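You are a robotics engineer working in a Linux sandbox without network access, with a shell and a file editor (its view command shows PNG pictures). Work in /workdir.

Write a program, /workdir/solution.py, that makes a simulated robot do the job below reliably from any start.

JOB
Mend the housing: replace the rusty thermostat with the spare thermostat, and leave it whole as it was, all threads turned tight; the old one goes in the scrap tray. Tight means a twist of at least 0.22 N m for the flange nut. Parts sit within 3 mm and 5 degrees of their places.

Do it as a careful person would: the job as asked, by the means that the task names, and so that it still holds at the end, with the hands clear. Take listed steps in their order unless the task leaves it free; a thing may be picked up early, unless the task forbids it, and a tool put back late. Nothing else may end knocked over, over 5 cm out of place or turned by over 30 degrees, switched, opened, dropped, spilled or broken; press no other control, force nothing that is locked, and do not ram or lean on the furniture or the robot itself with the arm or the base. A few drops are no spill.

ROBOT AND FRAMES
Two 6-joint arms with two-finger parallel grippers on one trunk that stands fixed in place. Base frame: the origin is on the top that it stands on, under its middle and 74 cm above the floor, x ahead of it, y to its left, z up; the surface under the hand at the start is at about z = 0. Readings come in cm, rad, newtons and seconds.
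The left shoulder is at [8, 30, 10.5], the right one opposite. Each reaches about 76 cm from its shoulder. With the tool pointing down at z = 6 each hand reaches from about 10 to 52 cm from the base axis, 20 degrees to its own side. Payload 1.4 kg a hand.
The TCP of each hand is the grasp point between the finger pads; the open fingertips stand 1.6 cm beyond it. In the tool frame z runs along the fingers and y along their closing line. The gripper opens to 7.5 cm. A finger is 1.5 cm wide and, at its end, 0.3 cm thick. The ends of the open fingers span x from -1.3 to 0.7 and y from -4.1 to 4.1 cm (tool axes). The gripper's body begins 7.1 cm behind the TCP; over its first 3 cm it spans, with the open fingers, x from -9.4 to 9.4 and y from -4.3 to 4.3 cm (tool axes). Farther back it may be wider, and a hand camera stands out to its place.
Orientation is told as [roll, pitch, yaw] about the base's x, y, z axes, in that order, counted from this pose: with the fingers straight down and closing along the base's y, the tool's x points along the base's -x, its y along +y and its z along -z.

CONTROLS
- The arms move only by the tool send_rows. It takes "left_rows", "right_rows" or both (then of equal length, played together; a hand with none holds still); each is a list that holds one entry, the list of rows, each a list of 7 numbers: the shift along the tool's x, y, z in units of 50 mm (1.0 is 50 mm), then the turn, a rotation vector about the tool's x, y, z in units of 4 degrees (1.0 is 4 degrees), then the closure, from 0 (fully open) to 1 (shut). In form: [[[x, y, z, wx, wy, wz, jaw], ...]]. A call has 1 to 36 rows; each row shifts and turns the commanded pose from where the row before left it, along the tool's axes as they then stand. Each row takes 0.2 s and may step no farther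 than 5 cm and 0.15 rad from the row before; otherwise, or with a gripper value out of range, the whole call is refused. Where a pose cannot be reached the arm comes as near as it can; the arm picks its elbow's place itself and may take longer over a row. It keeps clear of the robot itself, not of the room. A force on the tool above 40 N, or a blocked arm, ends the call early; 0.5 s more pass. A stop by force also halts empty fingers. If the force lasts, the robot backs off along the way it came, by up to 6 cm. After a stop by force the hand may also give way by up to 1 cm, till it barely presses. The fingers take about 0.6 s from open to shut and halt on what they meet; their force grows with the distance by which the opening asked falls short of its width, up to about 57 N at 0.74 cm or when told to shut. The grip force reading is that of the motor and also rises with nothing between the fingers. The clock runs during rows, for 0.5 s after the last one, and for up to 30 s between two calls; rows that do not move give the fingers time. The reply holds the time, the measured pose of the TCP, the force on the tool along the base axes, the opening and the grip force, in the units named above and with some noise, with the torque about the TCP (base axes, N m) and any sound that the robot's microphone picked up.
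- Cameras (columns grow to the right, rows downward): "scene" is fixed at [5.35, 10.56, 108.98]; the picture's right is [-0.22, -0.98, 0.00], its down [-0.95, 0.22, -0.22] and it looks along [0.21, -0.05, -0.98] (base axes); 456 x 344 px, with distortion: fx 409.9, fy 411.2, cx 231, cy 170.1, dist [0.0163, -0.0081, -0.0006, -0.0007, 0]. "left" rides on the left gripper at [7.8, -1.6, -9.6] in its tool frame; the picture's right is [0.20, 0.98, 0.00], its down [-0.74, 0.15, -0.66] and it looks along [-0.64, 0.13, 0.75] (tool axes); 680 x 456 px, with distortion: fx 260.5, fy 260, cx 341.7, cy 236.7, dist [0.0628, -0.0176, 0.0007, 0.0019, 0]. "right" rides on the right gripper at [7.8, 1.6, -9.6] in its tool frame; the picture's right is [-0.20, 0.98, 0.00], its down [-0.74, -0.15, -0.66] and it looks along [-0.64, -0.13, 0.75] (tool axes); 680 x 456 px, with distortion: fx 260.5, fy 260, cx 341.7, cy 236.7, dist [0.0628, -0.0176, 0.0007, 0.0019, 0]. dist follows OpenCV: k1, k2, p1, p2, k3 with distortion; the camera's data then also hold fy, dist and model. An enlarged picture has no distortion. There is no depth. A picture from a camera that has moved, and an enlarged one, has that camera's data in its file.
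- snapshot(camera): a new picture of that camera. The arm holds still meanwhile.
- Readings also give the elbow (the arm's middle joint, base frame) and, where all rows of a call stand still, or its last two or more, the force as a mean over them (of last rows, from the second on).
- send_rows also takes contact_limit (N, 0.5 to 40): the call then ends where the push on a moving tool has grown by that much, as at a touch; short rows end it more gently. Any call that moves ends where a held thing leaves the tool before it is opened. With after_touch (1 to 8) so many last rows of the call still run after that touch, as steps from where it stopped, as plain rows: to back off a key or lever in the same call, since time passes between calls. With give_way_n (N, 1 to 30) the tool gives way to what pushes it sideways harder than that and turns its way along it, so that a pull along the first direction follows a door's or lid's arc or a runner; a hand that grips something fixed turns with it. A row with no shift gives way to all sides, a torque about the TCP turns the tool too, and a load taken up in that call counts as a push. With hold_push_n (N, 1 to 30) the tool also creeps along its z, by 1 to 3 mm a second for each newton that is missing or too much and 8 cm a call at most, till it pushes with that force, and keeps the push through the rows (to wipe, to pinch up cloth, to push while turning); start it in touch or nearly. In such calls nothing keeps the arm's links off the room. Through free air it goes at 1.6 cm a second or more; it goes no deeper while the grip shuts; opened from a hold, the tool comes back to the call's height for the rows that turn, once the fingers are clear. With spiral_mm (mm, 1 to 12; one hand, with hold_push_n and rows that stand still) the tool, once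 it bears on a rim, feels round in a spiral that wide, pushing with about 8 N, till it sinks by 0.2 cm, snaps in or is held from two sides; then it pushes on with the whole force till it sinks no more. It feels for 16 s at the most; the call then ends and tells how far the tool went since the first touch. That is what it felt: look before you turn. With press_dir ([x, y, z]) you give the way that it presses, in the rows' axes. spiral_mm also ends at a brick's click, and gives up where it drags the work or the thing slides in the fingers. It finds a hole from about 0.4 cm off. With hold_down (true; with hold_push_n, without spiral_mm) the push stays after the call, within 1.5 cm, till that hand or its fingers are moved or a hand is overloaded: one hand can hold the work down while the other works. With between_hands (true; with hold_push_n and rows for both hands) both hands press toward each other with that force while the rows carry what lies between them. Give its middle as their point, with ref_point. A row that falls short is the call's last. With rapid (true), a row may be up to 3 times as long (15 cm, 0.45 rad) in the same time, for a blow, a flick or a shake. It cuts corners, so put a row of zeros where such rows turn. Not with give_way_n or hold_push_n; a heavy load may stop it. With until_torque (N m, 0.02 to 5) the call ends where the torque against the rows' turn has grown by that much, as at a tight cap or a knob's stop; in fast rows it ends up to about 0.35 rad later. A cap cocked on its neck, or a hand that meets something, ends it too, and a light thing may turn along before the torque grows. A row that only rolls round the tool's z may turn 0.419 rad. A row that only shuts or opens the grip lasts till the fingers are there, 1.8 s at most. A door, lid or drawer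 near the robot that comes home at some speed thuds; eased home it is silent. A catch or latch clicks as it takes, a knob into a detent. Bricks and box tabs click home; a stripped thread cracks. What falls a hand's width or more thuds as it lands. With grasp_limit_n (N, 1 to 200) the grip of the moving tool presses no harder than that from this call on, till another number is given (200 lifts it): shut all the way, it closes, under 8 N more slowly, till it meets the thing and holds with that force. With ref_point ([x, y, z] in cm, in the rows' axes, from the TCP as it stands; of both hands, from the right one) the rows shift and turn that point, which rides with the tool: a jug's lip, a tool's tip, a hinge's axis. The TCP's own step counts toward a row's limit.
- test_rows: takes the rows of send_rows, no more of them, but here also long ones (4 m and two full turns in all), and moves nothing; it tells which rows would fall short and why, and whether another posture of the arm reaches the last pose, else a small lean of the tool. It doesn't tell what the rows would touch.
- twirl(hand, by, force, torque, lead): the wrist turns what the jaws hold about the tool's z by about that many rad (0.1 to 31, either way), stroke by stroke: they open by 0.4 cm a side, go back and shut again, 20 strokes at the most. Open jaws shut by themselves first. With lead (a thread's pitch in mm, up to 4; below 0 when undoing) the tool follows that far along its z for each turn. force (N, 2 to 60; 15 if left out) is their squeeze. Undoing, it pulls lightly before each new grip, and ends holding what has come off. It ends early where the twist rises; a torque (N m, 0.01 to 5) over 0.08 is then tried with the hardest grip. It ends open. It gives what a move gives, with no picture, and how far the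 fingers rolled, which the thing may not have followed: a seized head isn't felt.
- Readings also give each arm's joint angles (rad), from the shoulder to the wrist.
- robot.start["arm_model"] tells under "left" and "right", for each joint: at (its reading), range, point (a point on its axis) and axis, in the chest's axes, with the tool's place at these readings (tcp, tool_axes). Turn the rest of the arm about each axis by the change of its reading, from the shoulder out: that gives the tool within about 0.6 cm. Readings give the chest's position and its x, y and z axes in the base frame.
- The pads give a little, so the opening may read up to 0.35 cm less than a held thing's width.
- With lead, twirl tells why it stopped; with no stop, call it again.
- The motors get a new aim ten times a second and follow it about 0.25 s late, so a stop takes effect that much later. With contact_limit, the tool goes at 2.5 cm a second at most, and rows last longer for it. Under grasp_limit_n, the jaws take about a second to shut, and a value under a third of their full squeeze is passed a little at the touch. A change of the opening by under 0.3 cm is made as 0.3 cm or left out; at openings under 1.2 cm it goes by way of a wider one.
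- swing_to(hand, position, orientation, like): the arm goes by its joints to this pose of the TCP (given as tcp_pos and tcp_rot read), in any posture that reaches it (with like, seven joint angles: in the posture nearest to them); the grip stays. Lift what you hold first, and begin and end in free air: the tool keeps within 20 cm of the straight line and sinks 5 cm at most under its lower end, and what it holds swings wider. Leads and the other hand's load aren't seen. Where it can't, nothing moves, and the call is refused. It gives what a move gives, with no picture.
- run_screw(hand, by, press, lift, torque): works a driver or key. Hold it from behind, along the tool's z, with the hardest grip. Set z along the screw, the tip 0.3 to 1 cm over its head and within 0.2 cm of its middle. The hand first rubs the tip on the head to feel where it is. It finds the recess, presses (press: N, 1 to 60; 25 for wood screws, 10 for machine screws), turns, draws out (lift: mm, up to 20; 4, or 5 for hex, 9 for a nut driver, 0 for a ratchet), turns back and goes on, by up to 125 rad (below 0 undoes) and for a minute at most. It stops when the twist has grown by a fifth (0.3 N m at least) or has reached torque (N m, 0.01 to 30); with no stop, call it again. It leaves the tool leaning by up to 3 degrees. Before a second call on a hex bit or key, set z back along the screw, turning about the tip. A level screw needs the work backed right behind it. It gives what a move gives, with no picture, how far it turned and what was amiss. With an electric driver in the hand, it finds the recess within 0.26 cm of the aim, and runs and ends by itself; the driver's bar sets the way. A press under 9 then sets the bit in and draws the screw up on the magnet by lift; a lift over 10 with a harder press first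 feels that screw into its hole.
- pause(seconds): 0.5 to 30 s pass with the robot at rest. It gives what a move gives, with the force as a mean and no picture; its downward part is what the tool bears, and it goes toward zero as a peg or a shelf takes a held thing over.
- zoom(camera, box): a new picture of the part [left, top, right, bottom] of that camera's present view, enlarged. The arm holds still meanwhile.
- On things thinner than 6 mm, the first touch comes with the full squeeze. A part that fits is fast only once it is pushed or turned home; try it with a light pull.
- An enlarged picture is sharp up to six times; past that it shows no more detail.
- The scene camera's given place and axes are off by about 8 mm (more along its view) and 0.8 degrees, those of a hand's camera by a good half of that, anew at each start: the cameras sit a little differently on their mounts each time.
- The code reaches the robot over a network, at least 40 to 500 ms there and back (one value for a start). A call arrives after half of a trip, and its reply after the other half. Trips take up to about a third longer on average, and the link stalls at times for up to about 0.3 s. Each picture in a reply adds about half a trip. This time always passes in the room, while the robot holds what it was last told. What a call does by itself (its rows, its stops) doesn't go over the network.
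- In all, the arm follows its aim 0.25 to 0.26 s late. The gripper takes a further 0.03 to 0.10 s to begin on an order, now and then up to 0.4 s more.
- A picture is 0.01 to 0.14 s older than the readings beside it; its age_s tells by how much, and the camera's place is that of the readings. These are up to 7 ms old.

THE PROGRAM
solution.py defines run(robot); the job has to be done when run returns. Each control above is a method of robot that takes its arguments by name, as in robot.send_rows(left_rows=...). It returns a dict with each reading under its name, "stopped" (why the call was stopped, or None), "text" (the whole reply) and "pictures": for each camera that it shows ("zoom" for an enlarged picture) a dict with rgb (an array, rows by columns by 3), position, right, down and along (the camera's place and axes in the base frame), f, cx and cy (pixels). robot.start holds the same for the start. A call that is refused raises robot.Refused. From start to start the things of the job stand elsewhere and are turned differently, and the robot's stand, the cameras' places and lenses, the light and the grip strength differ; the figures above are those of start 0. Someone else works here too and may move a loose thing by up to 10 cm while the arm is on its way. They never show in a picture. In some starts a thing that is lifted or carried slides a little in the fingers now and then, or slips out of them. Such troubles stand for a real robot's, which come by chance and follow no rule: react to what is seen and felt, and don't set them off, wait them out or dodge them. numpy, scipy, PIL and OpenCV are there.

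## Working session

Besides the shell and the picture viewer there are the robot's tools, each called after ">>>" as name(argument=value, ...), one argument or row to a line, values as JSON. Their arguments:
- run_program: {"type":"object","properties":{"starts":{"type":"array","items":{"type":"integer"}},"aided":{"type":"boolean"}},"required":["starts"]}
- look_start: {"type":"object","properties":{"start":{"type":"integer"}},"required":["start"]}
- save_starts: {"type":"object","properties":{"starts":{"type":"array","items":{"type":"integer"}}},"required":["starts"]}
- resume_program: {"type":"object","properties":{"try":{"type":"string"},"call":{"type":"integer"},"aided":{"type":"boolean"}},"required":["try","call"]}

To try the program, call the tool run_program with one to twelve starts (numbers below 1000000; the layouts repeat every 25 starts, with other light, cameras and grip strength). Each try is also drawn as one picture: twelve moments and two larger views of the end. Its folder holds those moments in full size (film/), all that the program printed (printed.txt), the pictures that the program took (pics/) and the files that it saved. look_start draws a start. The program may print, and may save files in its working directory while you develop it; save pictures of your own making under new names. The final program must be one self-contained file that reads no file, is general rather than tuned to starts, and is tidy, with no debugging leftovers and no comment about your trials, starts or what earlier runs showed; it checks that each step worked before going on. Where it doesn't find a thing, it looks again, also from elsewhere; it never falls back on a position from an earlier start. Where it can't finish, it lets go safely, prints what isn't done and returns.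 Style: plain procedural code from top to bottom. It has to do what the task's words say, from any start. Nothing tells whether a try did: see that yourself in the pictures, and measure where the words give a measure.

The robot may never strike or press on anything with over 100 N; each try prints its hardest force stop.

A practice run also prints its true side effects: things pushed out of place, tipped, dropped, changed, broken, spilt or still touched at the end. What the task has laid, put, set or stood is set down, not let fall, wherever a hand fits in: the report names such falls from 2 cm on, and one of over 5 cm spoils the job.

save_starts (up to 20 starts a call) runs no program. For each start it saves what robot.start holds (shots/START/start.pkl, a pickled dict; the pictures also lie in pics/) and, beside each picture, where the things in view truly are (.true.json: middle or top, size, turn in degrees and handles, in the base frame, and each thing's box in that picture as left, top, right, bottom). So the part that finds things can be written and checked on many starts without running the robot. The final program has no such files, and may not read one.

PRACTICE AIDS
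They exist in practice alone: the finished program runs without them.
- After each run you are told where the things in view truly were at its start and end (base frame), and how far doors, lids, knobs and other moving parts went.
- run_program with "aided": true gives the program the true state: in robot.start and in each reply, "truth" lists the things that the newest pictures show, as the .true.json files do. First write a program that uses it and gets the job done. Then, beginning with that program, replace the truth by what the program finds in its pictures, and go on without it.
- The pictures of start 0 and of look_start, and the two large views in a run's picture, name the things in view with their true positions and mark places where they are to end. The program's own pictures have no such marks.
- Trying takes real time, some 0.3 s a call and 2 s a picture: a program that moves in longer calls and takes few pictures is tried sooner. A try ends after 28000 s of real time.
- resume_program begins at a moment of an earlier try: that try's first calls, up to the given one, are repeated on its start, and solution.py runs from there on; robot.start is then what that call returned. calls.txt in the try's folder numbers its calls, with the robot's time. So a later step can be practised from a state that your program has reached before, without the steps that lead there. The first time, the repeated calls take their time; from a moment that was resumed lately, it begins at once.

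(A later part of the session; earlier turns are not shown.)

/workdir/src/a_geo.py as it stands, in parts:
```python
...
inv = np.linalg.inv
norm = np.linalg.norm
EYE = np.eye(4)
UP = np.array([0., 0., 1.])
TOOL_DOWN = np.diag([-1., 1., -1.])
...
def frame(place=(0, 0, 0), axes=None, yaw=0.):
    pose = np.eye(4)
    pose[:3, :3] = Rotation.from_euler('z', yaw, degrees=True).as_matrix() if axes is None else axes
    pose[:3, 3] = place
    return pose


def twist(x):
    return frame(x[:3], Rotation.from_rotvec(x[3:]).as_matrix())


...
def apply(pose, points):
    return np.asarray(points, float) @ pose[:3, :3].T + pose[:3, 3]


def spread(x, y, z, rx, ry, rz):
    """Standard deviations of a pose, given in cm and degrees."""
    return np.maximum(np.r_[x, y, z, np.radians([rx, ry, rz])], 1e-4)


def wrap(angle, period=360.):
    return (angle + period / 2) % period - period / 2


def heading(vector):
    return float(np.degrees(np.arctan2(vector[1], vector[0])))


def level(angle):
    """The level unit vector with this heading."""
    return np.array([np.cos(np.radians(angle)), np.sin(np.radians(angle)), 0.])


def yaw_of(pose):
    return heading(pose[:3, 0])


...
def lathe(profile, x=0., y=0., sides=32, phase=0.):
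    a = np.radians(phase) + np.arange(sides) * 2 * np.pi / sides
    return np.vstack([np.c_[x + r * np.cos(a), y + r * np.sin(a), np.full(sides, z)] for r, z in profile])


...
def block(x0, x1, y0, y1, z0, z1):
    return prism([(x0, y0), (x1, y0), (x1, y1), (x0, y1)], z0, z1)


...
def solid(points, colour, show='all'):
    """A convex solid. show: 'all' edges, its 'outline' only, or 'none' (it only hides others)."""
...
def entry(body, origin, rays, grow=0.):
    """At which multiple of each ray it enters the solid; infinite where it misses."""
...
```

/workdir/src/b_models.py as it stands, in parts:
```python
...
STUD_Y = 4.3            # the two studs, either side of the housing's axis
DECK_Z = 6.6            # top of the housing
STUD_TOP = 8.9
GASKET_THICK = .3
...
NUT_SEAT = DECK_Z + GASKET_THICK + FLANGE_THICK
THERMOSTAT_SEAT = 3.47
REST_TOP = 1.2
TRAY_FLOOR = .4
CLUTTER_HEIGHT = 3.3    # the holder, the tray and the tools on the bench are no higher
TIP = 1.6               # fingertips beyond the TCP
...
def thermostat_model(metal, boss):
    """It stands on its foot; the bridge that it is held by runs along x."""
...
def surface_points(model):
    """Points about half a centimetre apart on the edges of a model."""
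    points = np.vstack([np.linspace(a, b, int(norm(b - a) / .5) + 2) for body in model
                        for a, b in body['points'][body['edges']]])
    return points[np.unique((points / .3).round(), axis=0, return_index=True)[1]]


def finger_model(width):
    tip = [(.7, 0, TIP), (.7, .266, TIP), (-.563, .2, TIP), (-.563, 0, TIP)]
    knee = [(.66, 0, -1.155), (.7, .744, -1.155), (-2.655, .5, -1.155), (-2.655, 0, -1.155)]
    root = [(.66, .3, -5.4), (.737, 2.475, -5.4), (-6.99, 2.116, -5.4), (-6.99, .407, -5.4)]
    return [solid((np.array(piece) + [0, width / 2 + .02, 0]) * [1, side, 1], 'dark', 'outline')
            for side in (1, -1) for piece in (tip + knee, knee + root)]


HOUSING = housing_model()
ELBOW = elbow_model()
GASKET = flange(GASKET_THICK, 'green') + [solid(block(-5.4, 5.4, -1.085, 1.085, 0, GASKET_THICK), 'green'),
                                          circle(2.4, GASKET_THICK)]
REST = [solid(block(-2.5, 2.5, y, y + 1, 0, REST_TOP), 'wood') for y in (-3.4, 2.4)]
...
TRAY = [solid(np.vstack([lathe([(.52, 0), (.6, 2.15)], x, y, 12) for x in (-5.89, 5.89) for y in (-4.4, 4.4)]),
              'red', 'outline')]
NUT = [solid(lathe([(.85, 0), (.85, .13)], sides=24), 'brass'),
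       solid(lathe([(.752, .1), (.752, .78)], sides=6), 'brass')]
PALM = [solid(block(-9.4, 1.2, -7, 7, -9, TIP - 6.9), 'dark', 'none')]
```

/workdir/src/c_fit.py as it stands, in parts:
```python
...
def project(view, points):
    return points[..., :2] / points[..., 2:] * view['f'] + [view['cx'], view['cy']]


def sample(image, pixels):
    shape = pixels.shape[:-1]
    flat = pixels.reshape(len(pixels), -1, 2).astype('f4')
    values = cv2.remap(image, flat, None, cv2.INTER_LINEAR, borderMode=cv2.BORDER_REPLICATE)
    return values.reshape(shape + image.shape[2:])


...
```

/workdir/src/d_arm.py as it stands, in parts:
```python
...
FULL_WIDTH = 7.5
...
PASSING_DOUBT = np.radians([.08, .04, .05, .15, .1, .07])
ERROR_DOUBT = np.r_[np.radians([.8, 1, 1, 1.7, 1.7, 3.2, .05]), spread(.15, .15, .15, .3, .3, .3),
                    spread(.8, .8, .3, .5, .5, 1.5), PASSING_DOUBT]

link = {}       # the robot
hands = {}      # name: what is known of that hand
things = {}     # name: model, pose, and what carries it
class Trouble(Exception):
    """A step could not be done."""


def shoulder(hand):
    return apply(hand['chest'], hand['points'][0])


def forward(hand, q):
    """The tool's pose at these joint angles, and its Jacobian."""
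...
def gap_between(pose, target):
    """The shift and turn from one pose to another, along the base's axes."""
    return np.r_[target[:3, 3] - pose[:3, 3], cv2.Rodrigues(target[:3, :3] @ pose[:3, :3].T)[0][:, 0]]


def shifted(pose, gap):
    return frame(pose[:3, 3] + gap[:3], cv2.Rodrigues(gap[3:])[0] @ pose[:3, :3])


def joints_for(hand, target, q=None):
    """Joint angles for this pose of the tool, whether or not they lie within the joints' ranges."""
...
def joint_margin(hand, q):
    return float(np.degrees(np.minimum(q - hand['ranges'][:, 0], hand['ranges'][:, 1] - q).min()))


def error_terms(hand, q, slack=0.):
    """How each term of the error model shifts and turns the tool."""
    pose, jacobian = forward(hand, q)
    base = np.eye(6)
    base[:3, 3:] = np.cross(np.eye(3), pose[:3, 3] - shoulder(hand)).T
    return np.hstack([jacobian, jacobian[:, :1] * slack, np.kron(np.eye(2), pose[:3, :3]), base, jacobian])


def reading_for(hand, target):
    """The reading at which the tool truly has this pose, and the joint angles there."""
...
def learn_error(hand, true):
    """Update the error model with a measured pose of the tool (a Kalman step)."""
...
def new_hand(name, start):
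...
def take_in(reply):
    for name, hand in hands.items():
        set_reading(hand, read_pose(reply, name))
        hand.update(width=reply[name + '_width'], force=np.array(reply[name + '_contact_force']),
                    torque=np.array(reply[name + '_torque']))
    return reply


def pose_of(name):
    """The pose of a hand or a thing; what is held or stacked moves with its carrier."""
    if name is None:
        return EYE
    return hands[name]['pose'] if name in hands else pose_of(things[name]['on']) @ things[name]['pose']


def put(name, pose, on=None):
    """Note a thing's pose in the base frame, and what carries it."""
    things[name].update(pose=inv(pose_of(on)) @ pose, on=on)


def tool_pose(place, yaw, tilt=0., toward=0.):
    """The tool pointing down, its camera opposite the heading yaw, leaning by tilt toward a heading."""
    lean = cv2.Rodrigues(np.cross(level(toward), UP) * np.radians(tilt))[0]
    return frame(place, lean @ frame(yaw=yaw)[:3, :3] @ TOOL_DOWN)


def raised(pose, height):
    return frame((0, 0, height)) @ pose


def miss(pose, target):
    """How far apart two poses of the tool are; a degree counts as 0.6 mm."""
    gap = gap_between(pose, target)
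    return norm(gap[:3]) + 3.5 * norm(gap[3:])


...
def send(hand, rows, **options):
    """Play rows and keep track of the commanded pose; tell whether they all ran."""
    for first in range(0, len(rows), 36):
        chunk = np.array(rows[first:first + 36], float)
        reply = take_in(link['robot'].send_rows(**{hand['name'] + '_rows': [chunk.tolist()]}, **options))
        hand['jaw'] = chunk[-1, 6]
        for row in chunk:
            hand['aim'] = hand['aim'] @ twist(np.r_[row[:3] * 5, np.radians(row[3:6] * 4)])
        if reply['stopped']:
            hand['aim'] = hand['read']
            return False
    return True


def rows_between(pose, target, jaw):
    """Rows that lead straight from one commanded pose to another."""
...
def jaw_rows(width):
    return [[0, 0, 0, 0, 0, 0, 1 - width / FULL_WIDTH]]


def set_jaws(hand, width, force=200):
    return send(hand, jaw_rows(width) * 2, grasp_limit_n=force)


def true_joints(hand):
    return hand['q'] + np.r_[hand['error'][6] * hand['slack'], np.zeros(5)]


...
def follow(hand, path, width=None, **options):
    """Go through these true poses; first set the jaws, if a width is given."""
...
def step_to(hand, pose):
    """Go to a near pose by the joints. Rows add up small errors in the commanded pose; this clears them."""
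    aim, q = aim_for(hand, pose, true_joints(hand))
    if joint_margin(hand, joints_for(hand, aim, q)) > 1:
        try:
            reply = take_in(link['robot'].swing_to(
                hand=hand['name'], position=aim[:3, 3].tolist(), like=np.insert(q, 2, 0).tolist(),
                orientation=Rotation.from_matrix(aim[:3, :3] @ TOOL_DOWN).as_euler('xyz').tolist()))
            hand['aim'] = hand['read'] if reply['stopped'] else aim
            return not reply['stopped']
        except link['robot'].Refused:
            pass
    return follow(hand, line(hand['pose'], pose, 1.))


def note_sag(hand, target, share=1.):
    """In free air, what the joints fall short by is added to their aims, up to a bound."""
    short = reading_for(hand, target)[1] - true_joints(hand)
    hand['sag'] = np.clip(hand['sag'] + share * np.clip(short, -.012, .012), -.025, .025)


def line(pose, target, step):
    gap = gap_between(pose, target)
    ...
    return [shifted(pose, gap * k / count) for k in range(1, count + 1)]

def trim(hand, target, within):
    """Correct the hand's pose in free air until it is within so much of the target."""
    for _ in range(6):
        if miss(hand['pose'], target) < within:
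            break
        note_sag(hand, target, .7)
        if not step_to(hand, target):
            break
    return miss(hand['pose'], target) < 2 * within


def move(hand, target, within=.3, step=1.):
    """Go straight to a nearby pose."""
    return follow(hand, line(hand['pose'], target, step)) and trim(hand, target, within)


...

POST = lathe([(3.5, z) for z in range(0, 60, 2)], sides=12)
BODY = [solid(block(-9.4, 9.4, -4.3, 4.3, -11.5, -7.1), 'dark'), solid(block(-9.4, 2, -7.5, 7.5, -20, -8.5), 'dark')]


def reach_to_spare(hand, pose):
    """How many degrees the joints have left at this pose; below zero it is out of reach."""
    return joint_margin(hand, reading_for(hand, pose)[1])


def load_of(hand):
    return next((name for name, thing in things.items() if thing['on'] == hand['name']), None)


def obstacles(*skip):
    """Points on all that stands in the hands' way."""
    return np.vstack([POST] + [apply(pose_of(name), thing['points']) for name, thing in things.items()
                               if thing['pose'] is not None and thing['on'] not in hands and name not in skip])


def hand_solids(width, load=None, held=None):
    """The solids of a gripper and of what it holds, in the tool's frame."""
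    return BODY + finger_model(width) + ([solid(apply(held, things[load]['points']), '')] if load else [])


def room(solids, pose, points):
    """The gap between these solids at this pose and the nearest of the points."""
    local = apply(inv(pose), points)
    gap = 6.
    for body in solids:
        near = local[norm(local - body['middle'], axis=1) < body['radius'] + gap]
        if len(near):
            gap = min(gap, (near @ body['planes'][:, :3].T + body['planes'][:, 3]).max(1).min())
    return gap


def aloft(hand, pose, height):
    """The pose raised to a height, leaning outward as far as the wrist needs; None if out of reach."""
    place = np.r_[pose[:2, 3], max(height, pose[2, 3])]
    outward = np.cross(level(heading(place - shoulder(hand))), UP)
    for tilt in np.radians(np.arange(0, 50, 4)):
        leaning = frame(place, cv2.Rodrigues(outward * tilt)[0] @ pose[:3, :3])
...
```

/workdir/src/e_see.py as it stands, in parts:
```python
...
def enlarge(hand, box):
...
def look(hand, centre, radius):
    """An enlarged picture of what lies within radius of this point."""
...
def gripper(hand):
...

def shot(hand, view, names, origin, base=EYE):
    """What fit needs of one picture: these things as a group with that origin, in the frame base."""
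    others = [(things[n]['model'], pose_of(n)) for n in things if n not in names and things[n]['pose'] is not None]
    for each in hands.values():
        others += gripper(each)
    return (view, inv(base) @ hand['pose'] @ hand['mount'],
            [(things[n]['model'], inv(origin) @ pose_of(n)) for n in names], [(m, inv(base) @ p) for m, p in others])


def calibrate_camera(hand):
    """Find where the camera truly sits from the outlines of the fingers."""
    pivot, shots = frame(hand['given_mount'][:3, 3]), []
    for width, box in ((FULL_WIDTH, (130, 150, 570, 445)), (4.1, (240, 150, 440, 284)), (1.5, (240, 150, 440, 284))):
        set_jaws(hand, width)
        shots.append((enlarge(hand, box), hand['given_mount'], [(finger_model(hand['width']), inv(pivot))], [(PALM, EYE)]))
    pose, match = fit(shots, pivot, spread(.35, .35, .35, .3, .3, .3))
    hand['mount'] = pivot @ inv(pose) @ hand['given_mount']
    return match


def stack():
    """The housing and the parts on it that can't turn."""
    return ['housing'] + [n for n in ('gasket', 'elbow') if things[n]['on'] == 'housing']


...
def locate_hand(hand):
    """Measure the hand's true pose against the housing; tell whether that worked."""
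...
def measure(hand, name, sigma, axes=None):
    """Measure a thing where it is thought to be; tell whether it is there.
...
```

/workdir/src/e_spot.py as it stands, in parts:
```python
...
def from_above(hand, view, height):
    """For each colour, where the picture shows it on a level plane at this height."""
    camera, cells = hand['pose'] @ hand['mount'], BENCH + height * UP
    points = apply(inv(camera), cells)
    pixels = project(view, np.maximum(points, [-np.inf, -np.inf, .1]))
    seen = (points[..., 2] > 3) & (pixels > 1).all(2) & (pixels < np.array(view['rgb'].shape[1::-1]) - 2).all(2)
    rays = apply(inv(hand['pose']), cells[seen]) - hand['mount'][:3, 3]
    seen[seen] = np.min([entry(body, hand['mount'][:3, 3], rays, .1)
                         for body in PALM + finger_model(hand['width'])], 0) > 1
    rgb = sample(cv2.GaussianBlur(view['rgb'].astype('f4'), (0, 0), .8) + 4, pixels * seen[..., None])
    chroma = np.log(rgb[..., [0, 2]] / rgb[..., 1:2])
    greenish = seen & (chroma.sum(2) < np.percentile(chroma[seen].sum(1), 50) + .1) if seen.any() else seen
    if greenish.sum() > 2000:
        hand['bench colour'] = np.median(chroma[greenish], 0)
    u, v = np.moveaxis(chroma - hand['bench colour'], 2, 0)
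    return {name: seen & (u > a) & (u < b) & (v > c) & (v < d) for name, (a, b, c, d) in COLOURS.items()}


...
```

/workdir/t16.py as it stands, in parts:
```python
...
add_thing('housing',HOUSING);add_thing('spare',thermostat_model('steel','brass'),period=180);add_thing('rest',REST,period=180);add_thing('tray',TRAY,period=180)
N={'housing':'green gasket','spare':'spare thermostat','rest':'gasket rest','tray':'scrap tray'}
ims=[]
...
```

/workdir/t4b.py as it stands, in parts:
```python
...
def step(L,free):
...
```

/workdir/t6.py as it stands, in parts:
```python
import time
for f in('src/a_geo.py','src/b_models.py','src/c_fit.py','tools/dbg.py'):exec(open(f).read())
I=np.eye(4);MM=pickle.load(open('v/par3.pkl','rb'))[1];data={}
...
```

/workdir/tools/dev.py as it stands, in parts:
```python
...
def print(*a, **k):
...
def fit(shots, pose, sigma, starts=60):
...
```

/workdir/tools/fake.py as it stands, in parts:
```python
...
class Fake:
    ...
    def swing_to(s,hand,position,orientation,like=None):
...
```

View /workdir/v/a.png

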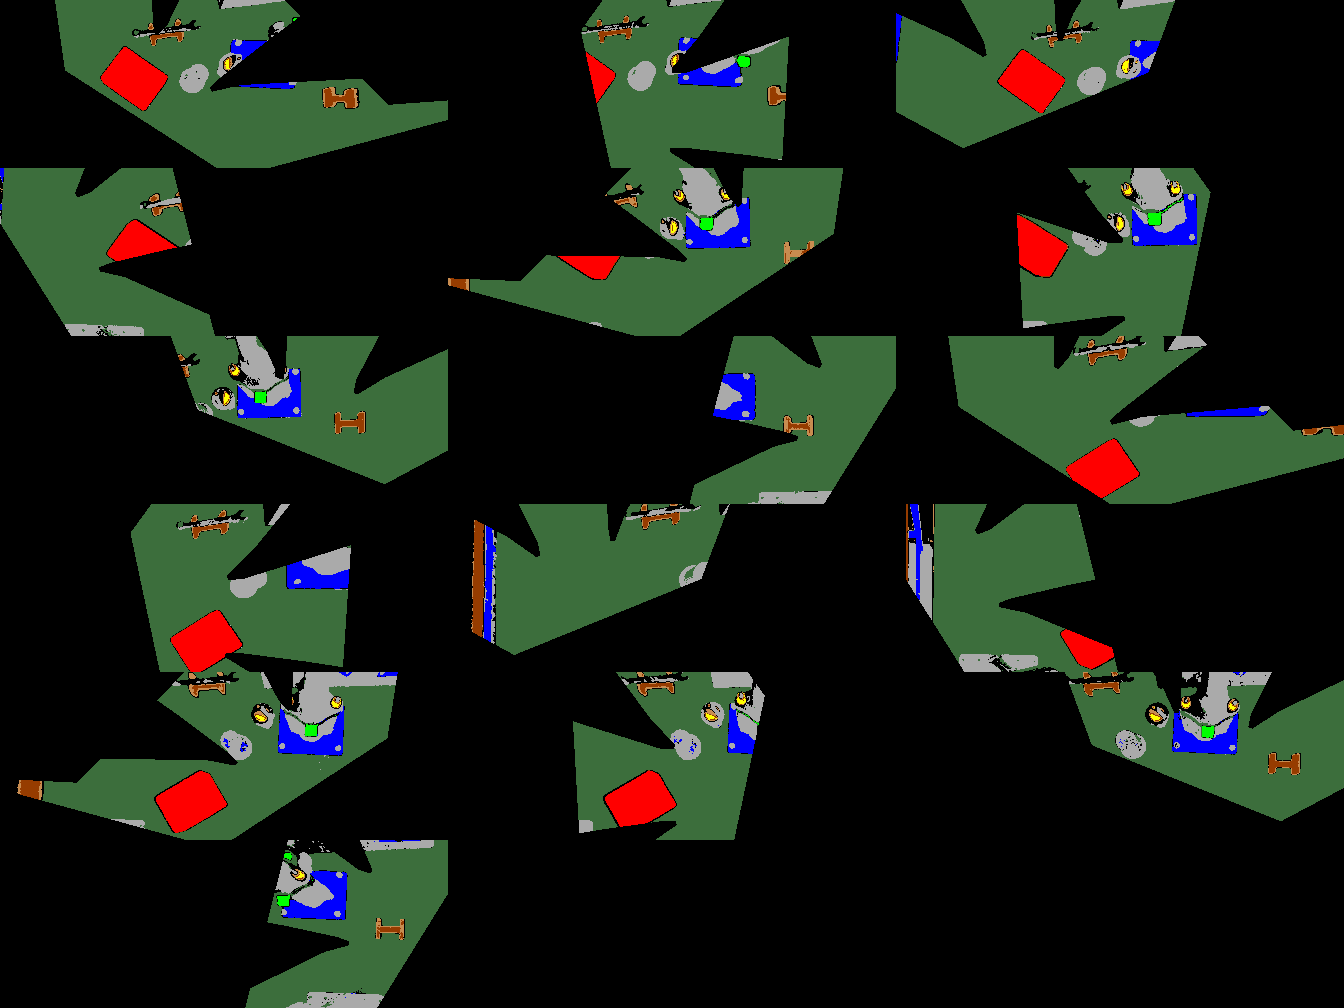

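```bash
cd /workdir && mkdir -p old && cp -r src old/src1 && rm src/e_spot.py src/f_carry.py src/g_nut.py && python3 - <<'E'
s=open('src/d_arm.py').read()
def rep(a,b):
    global s
    assert s.count(a)==1,a
    s=s.replace(a,b)
rep("spread(.8, .8, .3, .5, .5, 1.5), PASSING_DOUBT]","spread(1.5, 1.5, .3, .5, .5, 3), PASSING_DOUBT]")
rep('''link = {}       # the robot
''','''link = {}       # the robot, and the hand that is at work
''')
rep('''    """A step could not be done."""
''','''    """A step can't be done."""


class Mishap(Trouble):
    """A step went wrong and may be tried again."""
''')
rep('''    if name is None:
        return EYE
    return hands[name]['pose'] if name in hands else pose_of(things[name]['on']) @ things[name]['pose']
''','''    if name in hands:
        return hands[name]['pose']
    return EYE if name is None else pose_of(things[name]['on']) @ things[name]['pose']


def placed(name):
    """Whether it is known where a thing is."""
    return name not in things or not things[name]['lost'] and placed(things[name]['on'])
''')
rep("things[name].update(pose=inv(pose_of(on)) @ pose, on=on)","things[name].update(pose=inv(pose_of(on)) @ pose, on=on, lost=False)")
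rep('''    """Play rows and keep track of the commanded pose; tell whether they all ran."""''','''    """Play rows and keep track of the commanded pose; tell whether they ran without the stop that was asked for."""''')
rep('''            hand['aim'] = hand['read']
            return False
    return True
''','''            hand['aim'] = hand['read']
            if 'until_torque' not in options:
                raise Mishap(f"the {hand['name']} hand was stopped: {reply['stopped']}")
            return False
    return True
''')
rep('''    return send(hand, jaw_rows(width) * 2, grasp_limit_n=force)''','''    send(hand, jaw_rows(width) * (1 if width else 2), grasp_limit_n=force)''')
a=s.index('    if joint_margin(hand, joints_for(hand, aim, q)) > 1:');b=s.index('def note_sag')
s=s[:a]+'''    if joint_margin(hand, joints_for(hand, aim, q)) < 1:
        return follow(hand, line(hand['pose'], pose, 1.))
    try:
        reply = take_in(link['robot'].swing_to(
            hand=hand['name'], position=aim[:3, 3].tolist(), like=np.insert(q, 2, 0).tolist(),
            orientation=Rotation.from_matrix(aim[:3, :3] @ TOOL_DOWN).as_euler('xyz').tolist()))
    except link['robot'].Refused:
        return follow(hand, line(hand['pose'], pose, 1.))
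    hand['aim'] = hand['read'] if reply['stopped'] else aim
    if reply['stopped']:
        raise Mishap(f"the {hand['name']} hand was stopped: {reply['stopped']}")


'''+s[b:]
rep('''        if not step_to(hand, target):
            break
    return miss(hand['pose'], target) < 2 * within
''','''        step_to(hand, target)
''')
rep('''    return follow(hand, line(hand['pose'], target, step)) and trim(hand, target, within)''','''    follow(hand, line(hand['pose'], target, step))
    trim(hand, target, within)''')
a=s.index('POST = ')
s=s[:a]+'''POST = lathe([(3.5, z) for z in range(0, 60, 2)], sides=12)
COLUMN = lathe([(5.5, z) for z in range(-10, 16, 2)], sides=16)     # round each shoulder
BODY = [solid(block(-9.4, 9.4, -4.3, 4.3, -11.5, -7.1), 'dark'),
        solid(block(-9.4, 2, -7.5, 7.5, -20, -8.5), 'dark')]


def reach_to_spare(hand, pose):
    """How many degrees the joints have left at this pose; below zero it is out of reach."""
    return joint_margin(hand, reading_for(hand, pose)[1])


def load_of(hand):
    return next((name for name, thing in things.items() if thing['on'] == hand['name']), None)


def obstacles(*skip):
    """Points on all that stands in the hands' way."""
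    return np.vstack([POST] + [COLUMN + shoulder(hand) for hand in hands.values()]
                     + [apply(pose_of(name), thing['points']) for name, thing in things.items()
                        if placed(name) and thing['on'] not in hands and name not in skip])


def room(solids, pose, points):
    """The gap between these solids at this pose and the nearest of the points."""
    local = apply(inv(pose), points)
    gap = 6.
    for body in solids:
        near = local[norm(local - body['middle'], axis=1) < body['radius'] + gap]
        if len(near):
            gap = min(gap, (near @ body['planes'][:, :3].T + body['planes'][:, 3]).max(1).min())
    return gap


def aloft(hand, pose, height):
    """The pose raised to a height, leaning outward as far as the wrist needs."""
    place = np.r_[pose[:2, 3], max(height, pose[2, 3])]
    outward = np.cross(level(heading(place - shoulder(hand))), UP)
    for tilt in np.radians(np.arange(0, 50, 4)):
        leaning = frame(place, cv2.Rodrigues(outward * tilt)[0] @ pose[:3, :3])
        if reach_to_spare(hand, leaning) > 1:
            return leaning
    return frame(place, pose[:3, :3])


def route(hand, target, height):
    """Up, across at this height and down again, in short steps of the joints; None if out of reach."""
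    poses = [aloft(hand, hand['pose'], z) for z in np.arange(height, hand['pose'][2, 3], -3)[::-1]]
    poses += [aloft(hand, target, z) for z in np.arange(height, target[2, 3], -3)]
    corners = [true_joints(hand)] + [reading_for(hand, pose)[1] for pose in poses + [target]]
    if min(joint_margin(hand, q) for q in corners[1:]) < -1:
        return None
    path = []
    for a, b in zip(corners, corners[1:]):
        gap = gap_between(forward(hand, a)[0], forward(hand, b)[0])
        count = int(max(1, np.ceil(norm(gap[:3]) / 2.4), np.ceil(max(norm(gap[3:]), np.abs(b - a).max()) / .125)))
        for q in np.linspace(a, b, count + 1)[1:]:
            path.append(shifted(forward(hand, q)[0], error_terms(hand, q) @ hand['error']))
    return path[:-1] + [target]


def clear_way(hand, target):
    """The lowest way to a pose that keeps the gripper and its load clear of everything."""
    load, solids, points = load_of(hand), BODY + finger_model(hand['width']), obstacles()
    if load:
        solids = solids + [solid(apply(things[load]['pose'], things[load]['points']), None)]
    corners = np.vstack([body['points'] for body in solids])
    best, way = -np.inf, None
    for height in range(0, 28, 2):
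        path = route(hand, target, height)
        if path is None:
            continue
        poses = [hand['pose']] + [step for a, b in zip([hand['pose']] + path, path) for step in line(a, b, 1.3)]
        gaps = np.array([[room(solids, pose, points), apply(pose, corners)[:, 2].min() - CLUTTER_HEIGHT]
                         for pose in poses])
        places = np.array([pose[:2, 3] for pose in poses])
        near_ends = [gaps[k] - .3 + norm(places - places[k], axis=1)[:, None] * [.3, 1.5] for k in (0, -1)]
        margin = (gaps - np.minimum(np.min(near_ends, 0), 1.5)).min()
        if margin > best:
            best, way = margin, path
        if best > 0:
            break
    if best < -1:
        raise Mishap(f"the {hand['name']} hand has no clear way")
    return way


def round_shoulder(hand, bearing, distance, height, yaw):
    """A pose of the hand at this bearing and distance from its shoulder."""
    return aloft(hand, tool_pose(shoulder(hand) * [1, 1, 0] + distance * level(bearing), yaw), height)


def go_home(hand):
    outward = 20 * np.sign(shoulder(hand)[1])
    follow(hand, clear_way(hand, round_shoulder(hand, outward, 22, 16.5, outward)))


def travel(hand, target, within=.3):
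    """Go to a pose, once the other hand is out of the way."""
    if link['working'] not in (None, hand['name']):
        go_home(hands[link['working']])
    link['working'] = hand['name']
    follow(hand, clear_way(hand, target))
    step_to(hand, target)
    trim(hand, target, within)
'''
open('src/d_arm.py','w').write(s)

s=open('src/e_see.py').read()
a=s.index('def shot(');b=s.index('def calibrate_camera')
s=s[:a]+'''def hiding(names):
    """The grippers and all known things but these, as models with their poses."""
    return ([part for hand in hands.values() for part in gripper(hand)]
            + [(things[name]['model'], pose_of(name)) for name in things if placed(name) and name not in names])


def shot(hand, view, names, origin, base=EYE):
    """What fit needs of one picture: these things as a group with that origin, in the frame base."""
    return (view, inv(base) @ hand['pose'] @ hand['mount'],
            [(things[name]['model'], inv(origin) @ pose_of(name)) for name in names],
            [(model, inv(base) @ pose) for model, pose in hiding(names)])


'''+s[b:]
a=s.index('    pivot, shots = ');b=s.index('def stack')
s=s[:a]+'''    pivot, shots = frame(hand['given_mount'][:3, 3]), []
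    for width, box in ((1.5, (240, 150, 440, 284)), (4.1, (240, 150, 440, 284)), (FULL_WIDTH, (130, 150, 570, 445))):
        set_jaws(hand, width)
        shots.append((enlarge(hand, box), hand['given_mount'],
                      [(finger_model(hand['width']), inv(pivot))], [(PALM, EYE)]))
    pose, match = fit(shots, pivot, spread(.35, .35, .35, .3, .3, .3))
    hand['mount'] = pivot @ inv(pose) @ hand['given_mount']
    return match > .5


'''+s[b:]
open('src/e_see.py','w').write(s)
s=open('src/b_models.py').read()
rep("CLUTTER_HEIGHT = 3.3    # the holder, the tray and the tools on the bench are no higher","CLUTTER_HEIGHT = 3.8    # the holder and the tools on the bench are lower")
open('src/b_models.py','w').write(s)
E
cat > src/f_spot.py <<'E'


# ---------------------------------------------------------------- searching the bench

CELL = .25
BENCH = np.stack(np.meshgrid(np.arange(6, 50, CELL), np.arange(-56, 56, CELL), [0.], indexing='ij'), -1)[:, :, 0]
# Ranges of log(red / green) and of log(blue / green), counted from the colour of the bench.
COLOURS = dict(bench=(-.13, .13, -.16, .1), blue=(-.6, 0, .17, .8), green=(-.8, -.22, -.45, .05),
               wood=(.22, .6, -.45, -.08), brass=(.15, .7, -1.6, -.35), rust=(.35, .9, -.6, 0),
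               red=(.55, 2, -.4, .4), steel=(0, .28, .08, .4), any=(-9, 9, -9, 9))

bare = np.zeros(BENCH.shape[:2], bool)      # where the bench was seen to be free


def overview(hand):
    return enlarge(hand, (0, 0, *hand['lens']['rgb'].shape[1::-1]))


def from_above(hand, view, height, parts):
    """For each colour, where the picture shows it on a level plane at this height, clear of these parts."""
    camera, cells = hand['pose'] @ hand['mount'], BENCH + height * UP
    points = apply(inv(camera), cells)
    pixels = project(view, np.maximum(points, [-np.inf, -np.inf, .1]))
    seen = (points[..., 2] > 3) & (pixels > 1).all(2) & (pixels < np.array(view['rgb'].shape[1::-1]) - 2).all(2)
    seen &= norm(BENCH - camera[:3, 3] * [1, 1, 0], axis=2) < 48
    for model, pose in parts:
        eye, rays = apply(inv(pose), camera[:3, 3]), (cells[seen] - camera[:3, 3]) @ pose[:3, :3]
        seen[seen] = np.min([entry(body, eye, rays, .15) for body in model if body['planes'] is not None], 0) > 1
    rgb = sample(cv2.GaussianBlur(view['rgb'].astype('f4'), (0, 0), .8) + 4, pixels * seen[..., None])
    chroma = np.log(rgb[..., [0, 2]] / rgb[..., 1:2])
    if 'bench colour' not in hand:
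        hand['bench colour'] = np.median(chroma[seen], 0)
    u, v = np.moveaxis(chroma - hand['bench colour'], 2, 0)
    return {name: seen & (u > a) & (u < b) & (v > c) & (v < d) for name, (a, b, c, d) in COLOURS.items()}


def footprint(bodies, yaw, half):
    image = np.zeros((2 * half + 1, 2 * half + 1), 'u1')
    for body in bodies:
        corners = (apply(frame(yaw=yaw), body['points'])[:, 1::-1] / CELL + half).round().astype('i4')
        cv2.fillConvexPoly(image, cv2.convexHull(corners), 1)
    return image


def guesses(hand, view, names, height):
    """Upright poses at this height where the picture shows the colour and shape of a thing's first solid."""
    thing = things[names[0]]
    colour, top = thing['model'][0]['colour'], thing['model'][0]['points'][:, 2].max()
    bodies = [body for body in thing['model'] if body['colour'] == colour and body['points'][:, 2].min() < top]
    maps = from_above(hand, view, height + top, hiding(names))
    key, yaws, scores = maps[colour].astype('f4'), range(0, 180, 10), []
    for yaw in yaws:
        inside = footprint(bodies, yaw, int(thing['radius'] / CELL) + 6)
        around = cv2.dilate(inside, np.ones((9, 9))) - cv2.dilate(inside, np.ones((3, 3)))
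        scores.append((cv2.filter2D(key - maps['bench'], -1, inside.astype('f4'))
                       - cv2.filter2D(key, -1, around.astype('f4')) / 2) / inside.sum())
    best, turns, poses = np.max(scores, 0), np.argmax(scores, 0), []
    while len(poses) < 3 and best.max() > .12:
        cell = np.unravel_index(best.argmax(), best.shape)
        poses.append(frame(BENCH[cell] + height * UP, yaw=yaws[turns[cell]]))
        best[norm(BENCH - BENCH[cell], axis=2) < thing['radius'] + 1] = 0
    return poses


def spot(hand, view, name):
    """Look closely wherever an overview suggests a thing; give its pose, or None."""
    thing = things[name]
    names = stack() if name == 'housing' else [name]
    sigma = spread(1.5, 1.5, 1, 2.5, 2.5, 8) if name == 'housing' else spread(.7, .7, .3, 1, 1, 10)
    for guess in (guess for height in thing['heights'] for guess in guesses(hand, view, names, height)):
        close = look(hand, apply(guess, thing['middle']), thing['radius'] + 2)
        pose, match = max((fit([shot(hand, close, names, pose_of(name))], guess @ frame(yaw=turn), sigma, 100)
                           for turn in range(0, thing['period'], thing['stride'])), key=lambda result: result[1])
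        if match > .58:
            return pose


def lookouts(hand):
    """Poses from which the hand's camera covers its side of the bench."""
    inward = -np.sign(shoulder(hand)[1])
    return [round_shoulder(hand, bearing * inward, 22, 18, yaw * inward)
            for bearing, yaw in ((40, 45), (60, 90), (25, -10), (-30, 70))]


def viewpoints(hand, point):
    """Poses from which the hand's camera looks at this point of the bench."""
    offset = point[:2] - shoulder(hand)[:2]
    distance, poses = np.clip(norm(offset) - 4, 20, 30), []
    for aside in (0, 25, -25):
        bearing = heading(offset) + aside
        yaw = heading(offset - (distance - 8) * level(bearing)[:2])
        poses.append(round_shoulder(hand, bearing, distance, 17, yaw))
    return [pose for pose in poses if reach_to_spare(hand, pose) > 0]


def find_housing(hand):
    """Find the housing, and from it where the hand truly is."""
    near = viewpoints(hand, pose_of('housing')[:3, 3]) if placed('housing') else []
    for pose in near + lookouts(hand):
        travel(hand, pose, 1)
        seen = spot(hand, overview(hand), 'housing')
        if seen is not None:
            if not placed('housing'):
                put('housing', frame(seen[:3, 3] * [1, 1, 0], yaw=yaw_of(seen)))
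            learn_error(hand, pose_of('housing') @ inv(seen) @ hand['pose'])
            return
    raise Trouble(f"the {hand['name']} hand can't find the housing")


def look_for(hand, names):
    """Note the bare bench in the hand's view, and those of these things that it shows."""
    locate_hand(hand)
    view = overview(hand)
    bare[from_above(hand, view, 0, gripper(hand))['bench']] = True
    for name in names:
        pose = None if placed(name) else spot(hand, view, name)
        if pose is not None:
            put(name, pose)


def find(name):
    """Search for a lost thing, first round its last place and then all over the bench."""
    last = pose_of(name)[:3, 3]
    order = sorted(hands.values(), key=lambda hand: norm(shoulder(hand) - last))
    tour = [(hand, pose) for hand in order for pose in viewpoints(hand, last) + lookouts(hand)]
    for hand, pose in tour:
        if not placed(name):
            travel(hand, pose, 1)
            look_for(hand, [name])
    if not placed(name):
        raise Trouble(f"the {name} can't be found")


def survey():
    """Find the housing with both hands, and map the bench."""
    wanted = ('gasket rest', 'spare thermostat', 'tray')
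    for hand in hands.values():
        go_home(hand)
        for pose in lookouts(hand):
            if calibrate_camera(hand):
                break
            travel(hand, pose, 1)
    for hand in hands.values():
        find_housing(hand)
        for pose in lookouts(hand):
            travel(hand, pose, 1)
            look_for(hand, wanted)
    for name in wanted:
        find(name)
E
cat > src/g_carry.py <<'E'


# ---------------------------------------------------------------- planning a carry

def pinches(x, z, yaw=0., cost=0.):
    """Grips whose fingertips reach down to the height z at x, leaning about their closing line, with their costs."""
    return [(cost + abs(lean) * .8,
             tool_pose((x, 0, z + .7 * abs(np.sin(np.radians(lean)))), yaw, lean, yaw) @ frame((0, 0, -TIP)))
            for lean in (0, 10, -10, 20, -20, 30, -30)]


def on_housing(pose):
    return norm(pose[:2, 3] - pose_of('housing')[:2, 3]) < 6


def rise_at(name, pose):
    """How far a thing at this pose has to rise to be free."""
    return things[name]['rise'] if on_housing(pose) else .7


def workable(hand, name, pose, grip):
    """Whether the hand can take or leave a thing at this pose with this grip."""
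    thing = things[name]
    if norm(pose[:2, 3] - shoulder(hand)[:2]) > 58 or on_housing(pose) and thing.get('hand', hand) is not hand:
        return False
    if min(reach_to_spare(hand, raised(pose @ grip, z)) for z in (rise_at(name, pose) + .5, 0)) < 1.5:
        return False
    points, fingers = obstacles(name), finger_model(thing['opening'])
    tall = points[points[:, 2] > (pose @ grip)[2, 3] - TIP + .3]
    return room(BODY, pose @ grip, points) > 1 and room(fingers, pose @ grip, tall) > (-.2 if on_housing(pose) else .8)


def takings(name, pose):
    """The ways to take a thing at this pose, as (cost, hand, the thing's pose turned by its symmetry, grip)."""
    thing = things[name]
    return [(cost + norm(pose[:2, 3] - shoulder(hand)[:2]) / 2 + awkwardness(hand, start @ grip), hand, start, grip)
            for start in (pose @ frame(yaw=turn) for turn in range(0, 360, thing['period']))
            for hand in hands.values() for cost, grip in thing['grips'] if workable(hand, name, start, grip)]


def awkwardness(hand, pose):
    """A cost for turning the camera away from the housing, or the wrist far from its middle."""
    facing = heading(-pose[:3, 0])
    away = 0 if on_housing(pose) else abs(wrap(facing - heading(pose_of('housing')[:3, 3] - pose[:3, 3])))
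    return away / 40 + abs(wrap(facing - heading(pose[:3, 3] - shoulder(hand)))) / 30


def easiest(name, ways, goals):
    """The cheapest way and goal that go together, as (hand, start, grip, goal); None if there is none."""
    pairs = [(cost + extra + awkwardness(hand, goal @ grip), i, k)
             for i, (cost, hand, _, grip) in enumerate(ways) for k, (extra, goal) in enumerate(goals)]
    for _, i, k in sorted(pairs)[:1500]:
        if workable(ways[i][1], name, goals[k][1], ways[i][3]):
            return (*ways[i][1:], goals[k][1])


def free_spots(name):
    """Points of the bench with room for a thing, and a cost for those with little of it."""
    clearance = cv2.distanceTransform(cv2.medianBlur(bare.astype('u1'), 5), cv2.DIST_L2, 5) * CELL
    points, spots = obstacles(name)[:, :2], []
    for point, clear in zip(BENCH[::8, ::8].reshape(-1, 3), clearance[::8, ::8].ravel()):
        gap = min(clear + 1.5, norm(points - point[:2], axis=1).min()) - things[name]['radius']
        if gap > 3.5 and 13 < point[0] < 33:
            spots.append((2 * max(0, 6.5 - gap), point))
    return spots


def bench_goals(name):
    """Places to park a thing, the near ones being cheapest."""
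    start = pose_of(name)
    return [(cost + norm(point[:2] - start[:2, 3]) + abs(turn) / 30, frame(point, yaw=yaw_of(start) + turn))
            for cost, point in free_spots(name) for turn in (0, 40, -40, 80, -80)]


def plan_carry(name, goals):
    """(hand, start, grip, goal, whether it is the last goal): straight there, or to a stopover on the bench."""
    thing = things[name]
    if thing['on'] in hands:
        ways = [(0, hands[thing['on']], pose_of(name), inv(thing['pose']))]
    else:
        ways = takings(name, pose_of(name))
    plan = easiest(name, ways, goals)
    if plan:
        return (*plan, True)
    spots = sorted(free_spots(name), key=lambda spot: spot[0] + max(norm(spot[1] - shoulder(hand))
                                                                    for hand in hands.values()))
    for _, point in spots[:24:2]:
        stops = [(0, frame(point, yaw=yaw)) for yaw in range(0, 360, 45)]
        while plan := easiest(name, ways, stops):
            if easiest(name, takings(name, plan[3]), goals):
                return (*plan, False)
            stops = [stop for stop in stops if stop[1] is not plan[3]]
    raise Trouble(f'the {name} or its place is out of reach')


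# ---------------------------------------------------------------- picking and placing

def lose(name, why):
    put(name, pose_of(name))
    things[name]['lost'] = True
    raise Mishap(f'the {name} {why}')


def sight(hand, name):
    """Measure the hand, and a thing that it doesn't hold."""
    locate_hand(hand)
    if things[name]['on'] == 'housing':
        return measure(hand, name, spread(.1, .1, .08, .7, .7, 4))
    return measure(hand, name, spread(.6, .6, .3, .7, .7, 6))


def check_load(hand, name):
    """Make sure that the hand has the thing, and measure how it lies in the fingers."""
    if abs(hand['width'] - things[name]['width']) > .4:
        raise Mishap(f"the fingers don't have the {name}")
    if not any(measure(hand, name, spread(.3, .05, .3, 1.5, 6, 2) * wide, hand['pose'][:3, :3]) for wide in (1, 3)):
        raise Mishap(f"the {name} isn't seen in the fingers")


def pick(hand, name, grip):
    """Take a thing and lift it free."""
    thing = things[name]
    over = 2.4 if thing['on'] == 'housing' else max(thing['top'] + 1.2 + TIP - grip[2, 3], 5.5 + TIP - grip[2, 3])
    set_jaws(hand, thing['opening'])
    travel(hand, aloft(hand, pose_of(name) @ grip, (pose_of(name) @ grip)[2, 3] + over))
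    for height in (1.5, 0, 0):
        if not sight(hand, name) and thing['on'] != 'housing':
            lose(name, "isn't where it was")
        move(hand, raised(pose_of(name) @ grip, height), .12, .7)
    if miss(hand['pose'], pose_of(name) @ grip) > .4:
        raise Mishap(f"the fingers don't get round the {name}")
    start = pose_of(name)
    set_jaws(hand, 0, thing['force'])
    put(name, start, hand['name'])
    move(hand, raised(hand['pose'], rise_at(name, start) + .3), .3, .4)
    check_load(hand, name)


def carried_to(name, pose):
    """The pose of the hand that brings its load to this pose."""
    return pose @ inv(things[name]['pose'])


def press_down(hand, target):
    """Aim below a pose until something bears the hand, then ease off."""
    for depth in (.6, 1.1, 1.6):
        follow(hand, line(hand['pose'], raised(target, -depth), .2))
        if hand['pose'][2, 3] - target[2, 3] + depth > .35:
            break
    follow(hand, [raised(hand['pose'], -.05)])


def withdraw(hand, height):
    """Lift the hand straight up."""
    follow(hand, line(hand['pose'], aloft(hand, hand['pose'], hand['pose'][2, 3] + height), .8))


def let_go(hand, name, on=None):
    put(name, pose_of(name), on)
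    set_jaws(hand, things[name]['opening'])
    withdraw(hand, 2.4)


def check_place(hand, name, goal, base):
    """Make sure that the base for a thing is still there, or the bench still bare; give the goal as it now is."""
    if base:
        before = pose_of(base)
        if not sight(hand, base):
            lose(base, "isn't where it was")
        return pose_of(base) @ inv(before) @ goal
    locate_hand(hand)
    maps = from_above(hand, overview(hand), 0, hiding(()))
    taken = cv2.erode((maps['any'] & ~maps['bench']).astype('u1'), np.ones((4, 4))) > 0
    near = norm(BENCH - goal[:3, 3], axis=2) < things[name]['radius'] + 1
    if (taken & near).any():
        bare[near] = False
        raise Mishap(f'the place for the {name} is taken')
    return goal


def set_down(hand, name, goal, base):
    """Stand the held thing on the bench, or on its base."""
    over = carried_to(name, goal)
    travel(hand, aloft(hand, over, over[2, 3] + 5.3 - goal[2, 3]))
    goal = check_place(hand, name, goal, base)
    for height in (1.2, .5):
        check_load(hand, name)
        move(hand, carried_to(name, raised(goal, height)), .2)
    press_down(hand, carried_to(name, goal))
    let_go(hand, name)
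    if not sight(hand, name):
        lose(name, "didn't stay where it was put")


def offset_from(name, goal):
    """How far a thing is from a pose: sideways, in height, and in degrees."""
    gap = gap_between(goal, pose_of(name))
    return norm(gap[:2]), gap[2], np.degrees(norm(gap[3:]))


def line_up(hand, name, pose):
    """Bring the held thing to a pose in free air, measuring both the hand and the thing."""
    for _ in range(4):
        locate_hand(hand)
        check_load(hand, name)
        aside, above, turned = offset_from(name, pose)
        if aside + turned * .03 < .09 and abs(above) < .15:
            break
        move(hand, carried_to(name, pose), .07, .5)


def insert(hand, name, goal):
    """Lower the held thing over its studs or into its bore, and try again where it catches."""
    rise = things[name]['rise']
    travel(hand, carried_to(name, raised(goal, rise + .5)))
    for _ in range(5):
        line_up(hand, name, raised(goal, rise))
        for height in (max(rise - 1, 0), 0):
            follow(hand, line(hand['pose'], carried_to(name, raised(goal, height - .3)), .15))
            locate_hand(hand)
            check_load(hand, name)
            if offset_from(name, goal)[1] > height + .2:
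                break
        else:
            return
        move(hand, raised(hand['pose'], rise + .2 - offset_from(name, goal)[1]), .3, .4)
    raise Mishap(f"the {name} doesn't go into its place")


def seat(hand, name, goal):
    """Put the held thing in its place on the housing and check that it sits there."""
    insert(hand, name, goal)
    let_go(hand, name, 'housing')
    seen = sight(hand, name)
    aside, above, turned = offset_from(name, goal)
    if not seen or aside > .25 or above > .2 or turned > 4:
        raise Mishap(f"the {name} doesn't sit in its place")


def bring(name, goals, base=None, finish=seat):
    """Carry a thing to the bench or onto a base; goals gives its possible poses there, with their costs."""
    for _ in range(4):
        for each in (name, base):
            if not placed(each):
                find(each)
        if things[name]['on'] not in hands:
            hand, start, grip, _, _ = plan_carry(name, goals(name))
            put(name, start, things[name]['on'])
            pick(hand, name, grip)
        hand, _, _, goal, last = plan_carry(name, goals(name))
        if last and base == 'housing':
            return finish(hand, name, goal)
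        set_down(hand, name, goal, base if last else None)
        if last:
            return
    raise Mishap(f"the {name} doesn't get to its place")
E
cat > src/h_nut.py <<'E'


# ---------------------------------------------------------------- the nuts

NUT_OPEN = 2.           # the jaws' opening between two strokes
PITCH = .125
NUT_FREE = STUD_TOP - .27       # an undone nut rests on the stud's tip at this height
NUT_GRIP = frame((.2, 0, .27 + TIP), TOOL_DOWN)
TIGHT = .36             # N m as read, well over what the job asks for


def stud(name, height, yaw=0.):
    """The pose of a nut on its stud; yaw is counted in the base frame."""
    return frame(apply(pose_of('housing'), (0, things[name]['side'] * STUD_Y, height)), yaw=yaw)


def choose_strokes(name):
    """Note the hand, and the sixth of a turn through which it has most room to work this nut."""
    solids, points, options = BODY + finger_model(NUT_OPEN), obstacles(*NUTS), []
    points = points[(points[:, 2] > NUT_SEAT + .2) & (norm(points[:, :2] - stud(name, 0)[:2, 3], axis=1) > .6)]
    outward = yaw_of(pose_of('housing')) + 90 * things[name]['side']
    for hand in hands.values():
        for first in outward + np.arange(-94, 35, 2):
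            spare = min(reach_to_spare(hand, stud(name, z, yaw) @ NUT_GRIP)
                        for z in (NUT_SEAT, NUT_FREE + 1.2) for yaw in (first, first + 60))
            if spare > 2:
                gaps = [room(solids, stud(name, NUT_SEAT, yaw) @ NUT_GRIP, points) for yaw in first + np.arange(0, 61, 10)]
                merit = np.minimum(gaps, .6).mean() + .05 * min(spare, 4) - abs(first + 30 - outward) / 1000
                options.append((merit, hand['name'], first))
    if not options:
        raise Trouble(f'neither hand reaches the {name}')
    things[name].update(hand=hands[max(options)[1]], first=max(options)[2])


def height_of(name):
    return pose_of(name)[2, 3]


def view_nut(hand, name):
    """Measure the hand and the nut, from the end of the stroke where the pipe doesn't hide it."""
    nut = things[name]
    set_jaws(hand, NUT_OPEN)
    step_to(hand, stud(name, height_of(name), nut['first'] + 60 * (nut['side'] < 0)) @ NUT_GRIP)
    locate_hand(hand)
    if not any(measure(hand, name, spread(.05, .05, rise, 1, 1, 15)) for rise in (.1, .3)):
        lose(name, "isn't on its stud")


def reach_nut(hand, name):
    """Bring the open fingers down round a nut that is on its stud."""
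    nut = things[name]
    over, round_it = (stud(name, z, nut['first'] + 30 - 15 * nut['side']) @ NUT_GRIP
                      for z in (NUT_FREE + .9, height_of(name)))
    set_jaws(hand, NUT_OPEN + .3)
    travel(hand, over)
    locate_hand(hand)
    trim(hand, over, .1)
    follow(hand, line(hand['pose'], round_it, .4))
    if hand['pose'][2, 3] > round_it[2, 3] + .35:
        raise Mishap(f"the fingers don't get round the {name}")
    view_nut(hand, name)


def turn_nut(hand, name, end, step=7.6, push=0., **options):
    """Grip the nut and turn it until the hand has this yaw; tell whether it got there without a stop."""
    height, begin = height_of(name), end + wrap(heading(-hand['pose'][:3, 0]) - end)
    yaws = np.linspace(begin, end, max(1, int(round(abs(end - begin) / step))) + 1)[1:]
    done = follow(hand, [stud(name, height - push, yaw) @ NUT_GRIP for yaw in yaws], 0, **options)
    turned = wrap(heading(-hand['pose'][:3, 0]) - begin)
    put(name, stud(name, min(height + PITCH * turned / 360, NUT_FREE), begin + turned), 'housing')
    if hand['width'] < 1:
        raise Mishap(f"the fingers don't have the {name}")
    return done


def stroke(hand, name, way, **options):
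    """Go back with open jaws to a pair of flats, and turn the nut: way is 1 to undo it, -1 to do it up."""
    end = things[name]['first'] + 30 + 30 * way
    begin = end - way * ((way * (end - yaw_of(pose_of(name))) - 5) % 60 + 5)
    grip = stud(name, height_of(name), begin) @ NUT_GRIP
    set_jaws(hand, NUT_OPEN)
    step_to(hand, grip)
    note_sag(hand, grip, .3)
    trim(hand, grip, .2)
    return turn_nut(hand, name, end, **options)


def lifts_off(hand, name):
    """Pull lightly on the gripped nut; if it comes, the hand holds it from now on."""
    pose, gripping = pose_of(name), hand['pose']
    follow(hand, line(gripping, raised(gripping, .8), .2))
    if hand['pose'][2, 3] - gripping[2, 3] > .4:
        put(name, hand['pose'] @ inv(gripping) @ pose, hand['name'])
        return True
    follow(hand, [gripping])
    return False


def undo_nut(name):
    """Unscrew a nut, lift it off and park it on the bench."""
    if things[name]['on'] == 'housing':
        choose_strokes(name)
        hand = things[name]['hand']
        reach_nut(hand, name)
        for count in range(1, 80):
            stroke(hand, name, 1)
            if height_of(name) > NUT_FREE - .04 and lifts_off(hand, name):
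                break
            if count % 6 == 1:
                view_nut(hand, name)
        else:
            raise Trouble(f"the {name} doesn't come off")
        check_load(hand, name)
    bring(name, bench_goals)


def stud_goal(name):
    return [(0, stud(name, NUT_FREE, things[name]['first'] + 60))]


def start_thread(hand, name, goal):
    """Set the held nut on its stud and turn it until a pull no longer lifts it."""
    for _ in range(4):
        insert(hand, name, goal)
        set_jaws(hand, 0)
        put(name, pose_of(name), 'housing')
        turn_nut(hand, name, things[name]['first'], 4, .3)
        for _ in range(3):
            stroke(hand, name, -1, push=.3)
        if not lifts_off(hand, name):
            return
    raise Mishap(f"the {name} doesn't take the thread")


def tighten(hand, name):
    """Do the nut up, slowly near its seat, until it resists with the wanted twist."""
    for count in range(1, 90):
        near = height_of(name) < NUT_SEAT + .18
        if not stroke(hand, name, -1, step=2.5 if near else 7.6, until_torque=.2):
            for _ in range(12):
                if hand['torque'][2] > TIGHT:
                    return set_jaws(hand, NUT_OPEN), withdraw(hand, 2.4)
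                hand['over'] = 0
                follow(hand, [hand['pose']])
        if count % 6 == 0:
            view_nut(hand, name)
    raise Trouble(f"the {name} doesn't come tight")


def refit_nut(name):
    """Put a nut back on its stud and tighten it."""
    hand = things[name]['hand']
    if things[name]['on'] == 'housing':
        reach_nut(hand, name)
    else:
        bring(name, stud_goal, 'housing', start_thread)
    tighten(hand, name)
E
cat > src/y_main.py <<'E'


# ---------------------------------------------------------------- the job

NUTS = ('right nut', 'left nut')


def add_thing(name, model, seat=None, period=360, stride=180, heights=(0,), **handling):
    """Note a thing, with its seat on the housing if it starts there.

    period is its symmetry in degrees; a search tries its yaw in strides, at these heights. handling gives its
    grips, its width in the jaws, their opening and force, and how far it has to rise from its seat to be free.
    """
    points = surface_points(model)
    middle = (points.max(0) + points.min(0)) / 2
    things[name] = dict(model=model, pose=EYE if seat is None else seat, on=None if seat is None else 'housing',
                        lost=seat is None, period=period, stride=stride, heights=heights, points=points,
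                        middle=middle, radius=norm(points - middle, axis=1).max(), top=points[:, 2].max(), **handling)


def begin(robot):
    link.update(robot=robot, working=None)
    for name in ('right', 'left'):
        hands[name] = new_hand(name, robot.start)
    take_in(robot.start)
    bare[:] = False
    add_thing('housing', HOUSING)
    add_thing('gasket rest', REST, period=180)
    add_thing('tray', TRAY, period=180)
    add_thing('gasket', GASKET, frame((0, 0, DECK_Z)), stride=90, heights=(REST_TOP, 0),
              grips=[grip for yaw, way in ((0, 1), (180, -1))
                     for grip in pinches(4.5 * way, -.25, yaw) + pinches(-4.7 * way, -.25, yaw, 8)],
              width=2.1, opening=3.4, force=12, rise=STUD_TOP - DECK_Z + .25)
    add_thing('elbow', ELBOW, frame((0, 0, DECK_Z + GASKET_THICK)), grips=pinches(0, 1.15),
              width=5.35, opening=6.4, force=50, rise=STUD_TOP - DECK_Z - GASKET_THICK + .25)
    for name, side in zip(NUTS, (-1, 1)):
        add_thing(name, NUT, frame((0, side * STUD_Y, NUT_SEAT)), 60, 30, grips=[(0, NUT_GRIP)],
                  width=1.25, opening=2.8, force=40, rise=.5, side=side)
    bridge = dict(period=180, stride=30, grips=pinches(0, 3.65), width=.95, opening=2.4, force=30,
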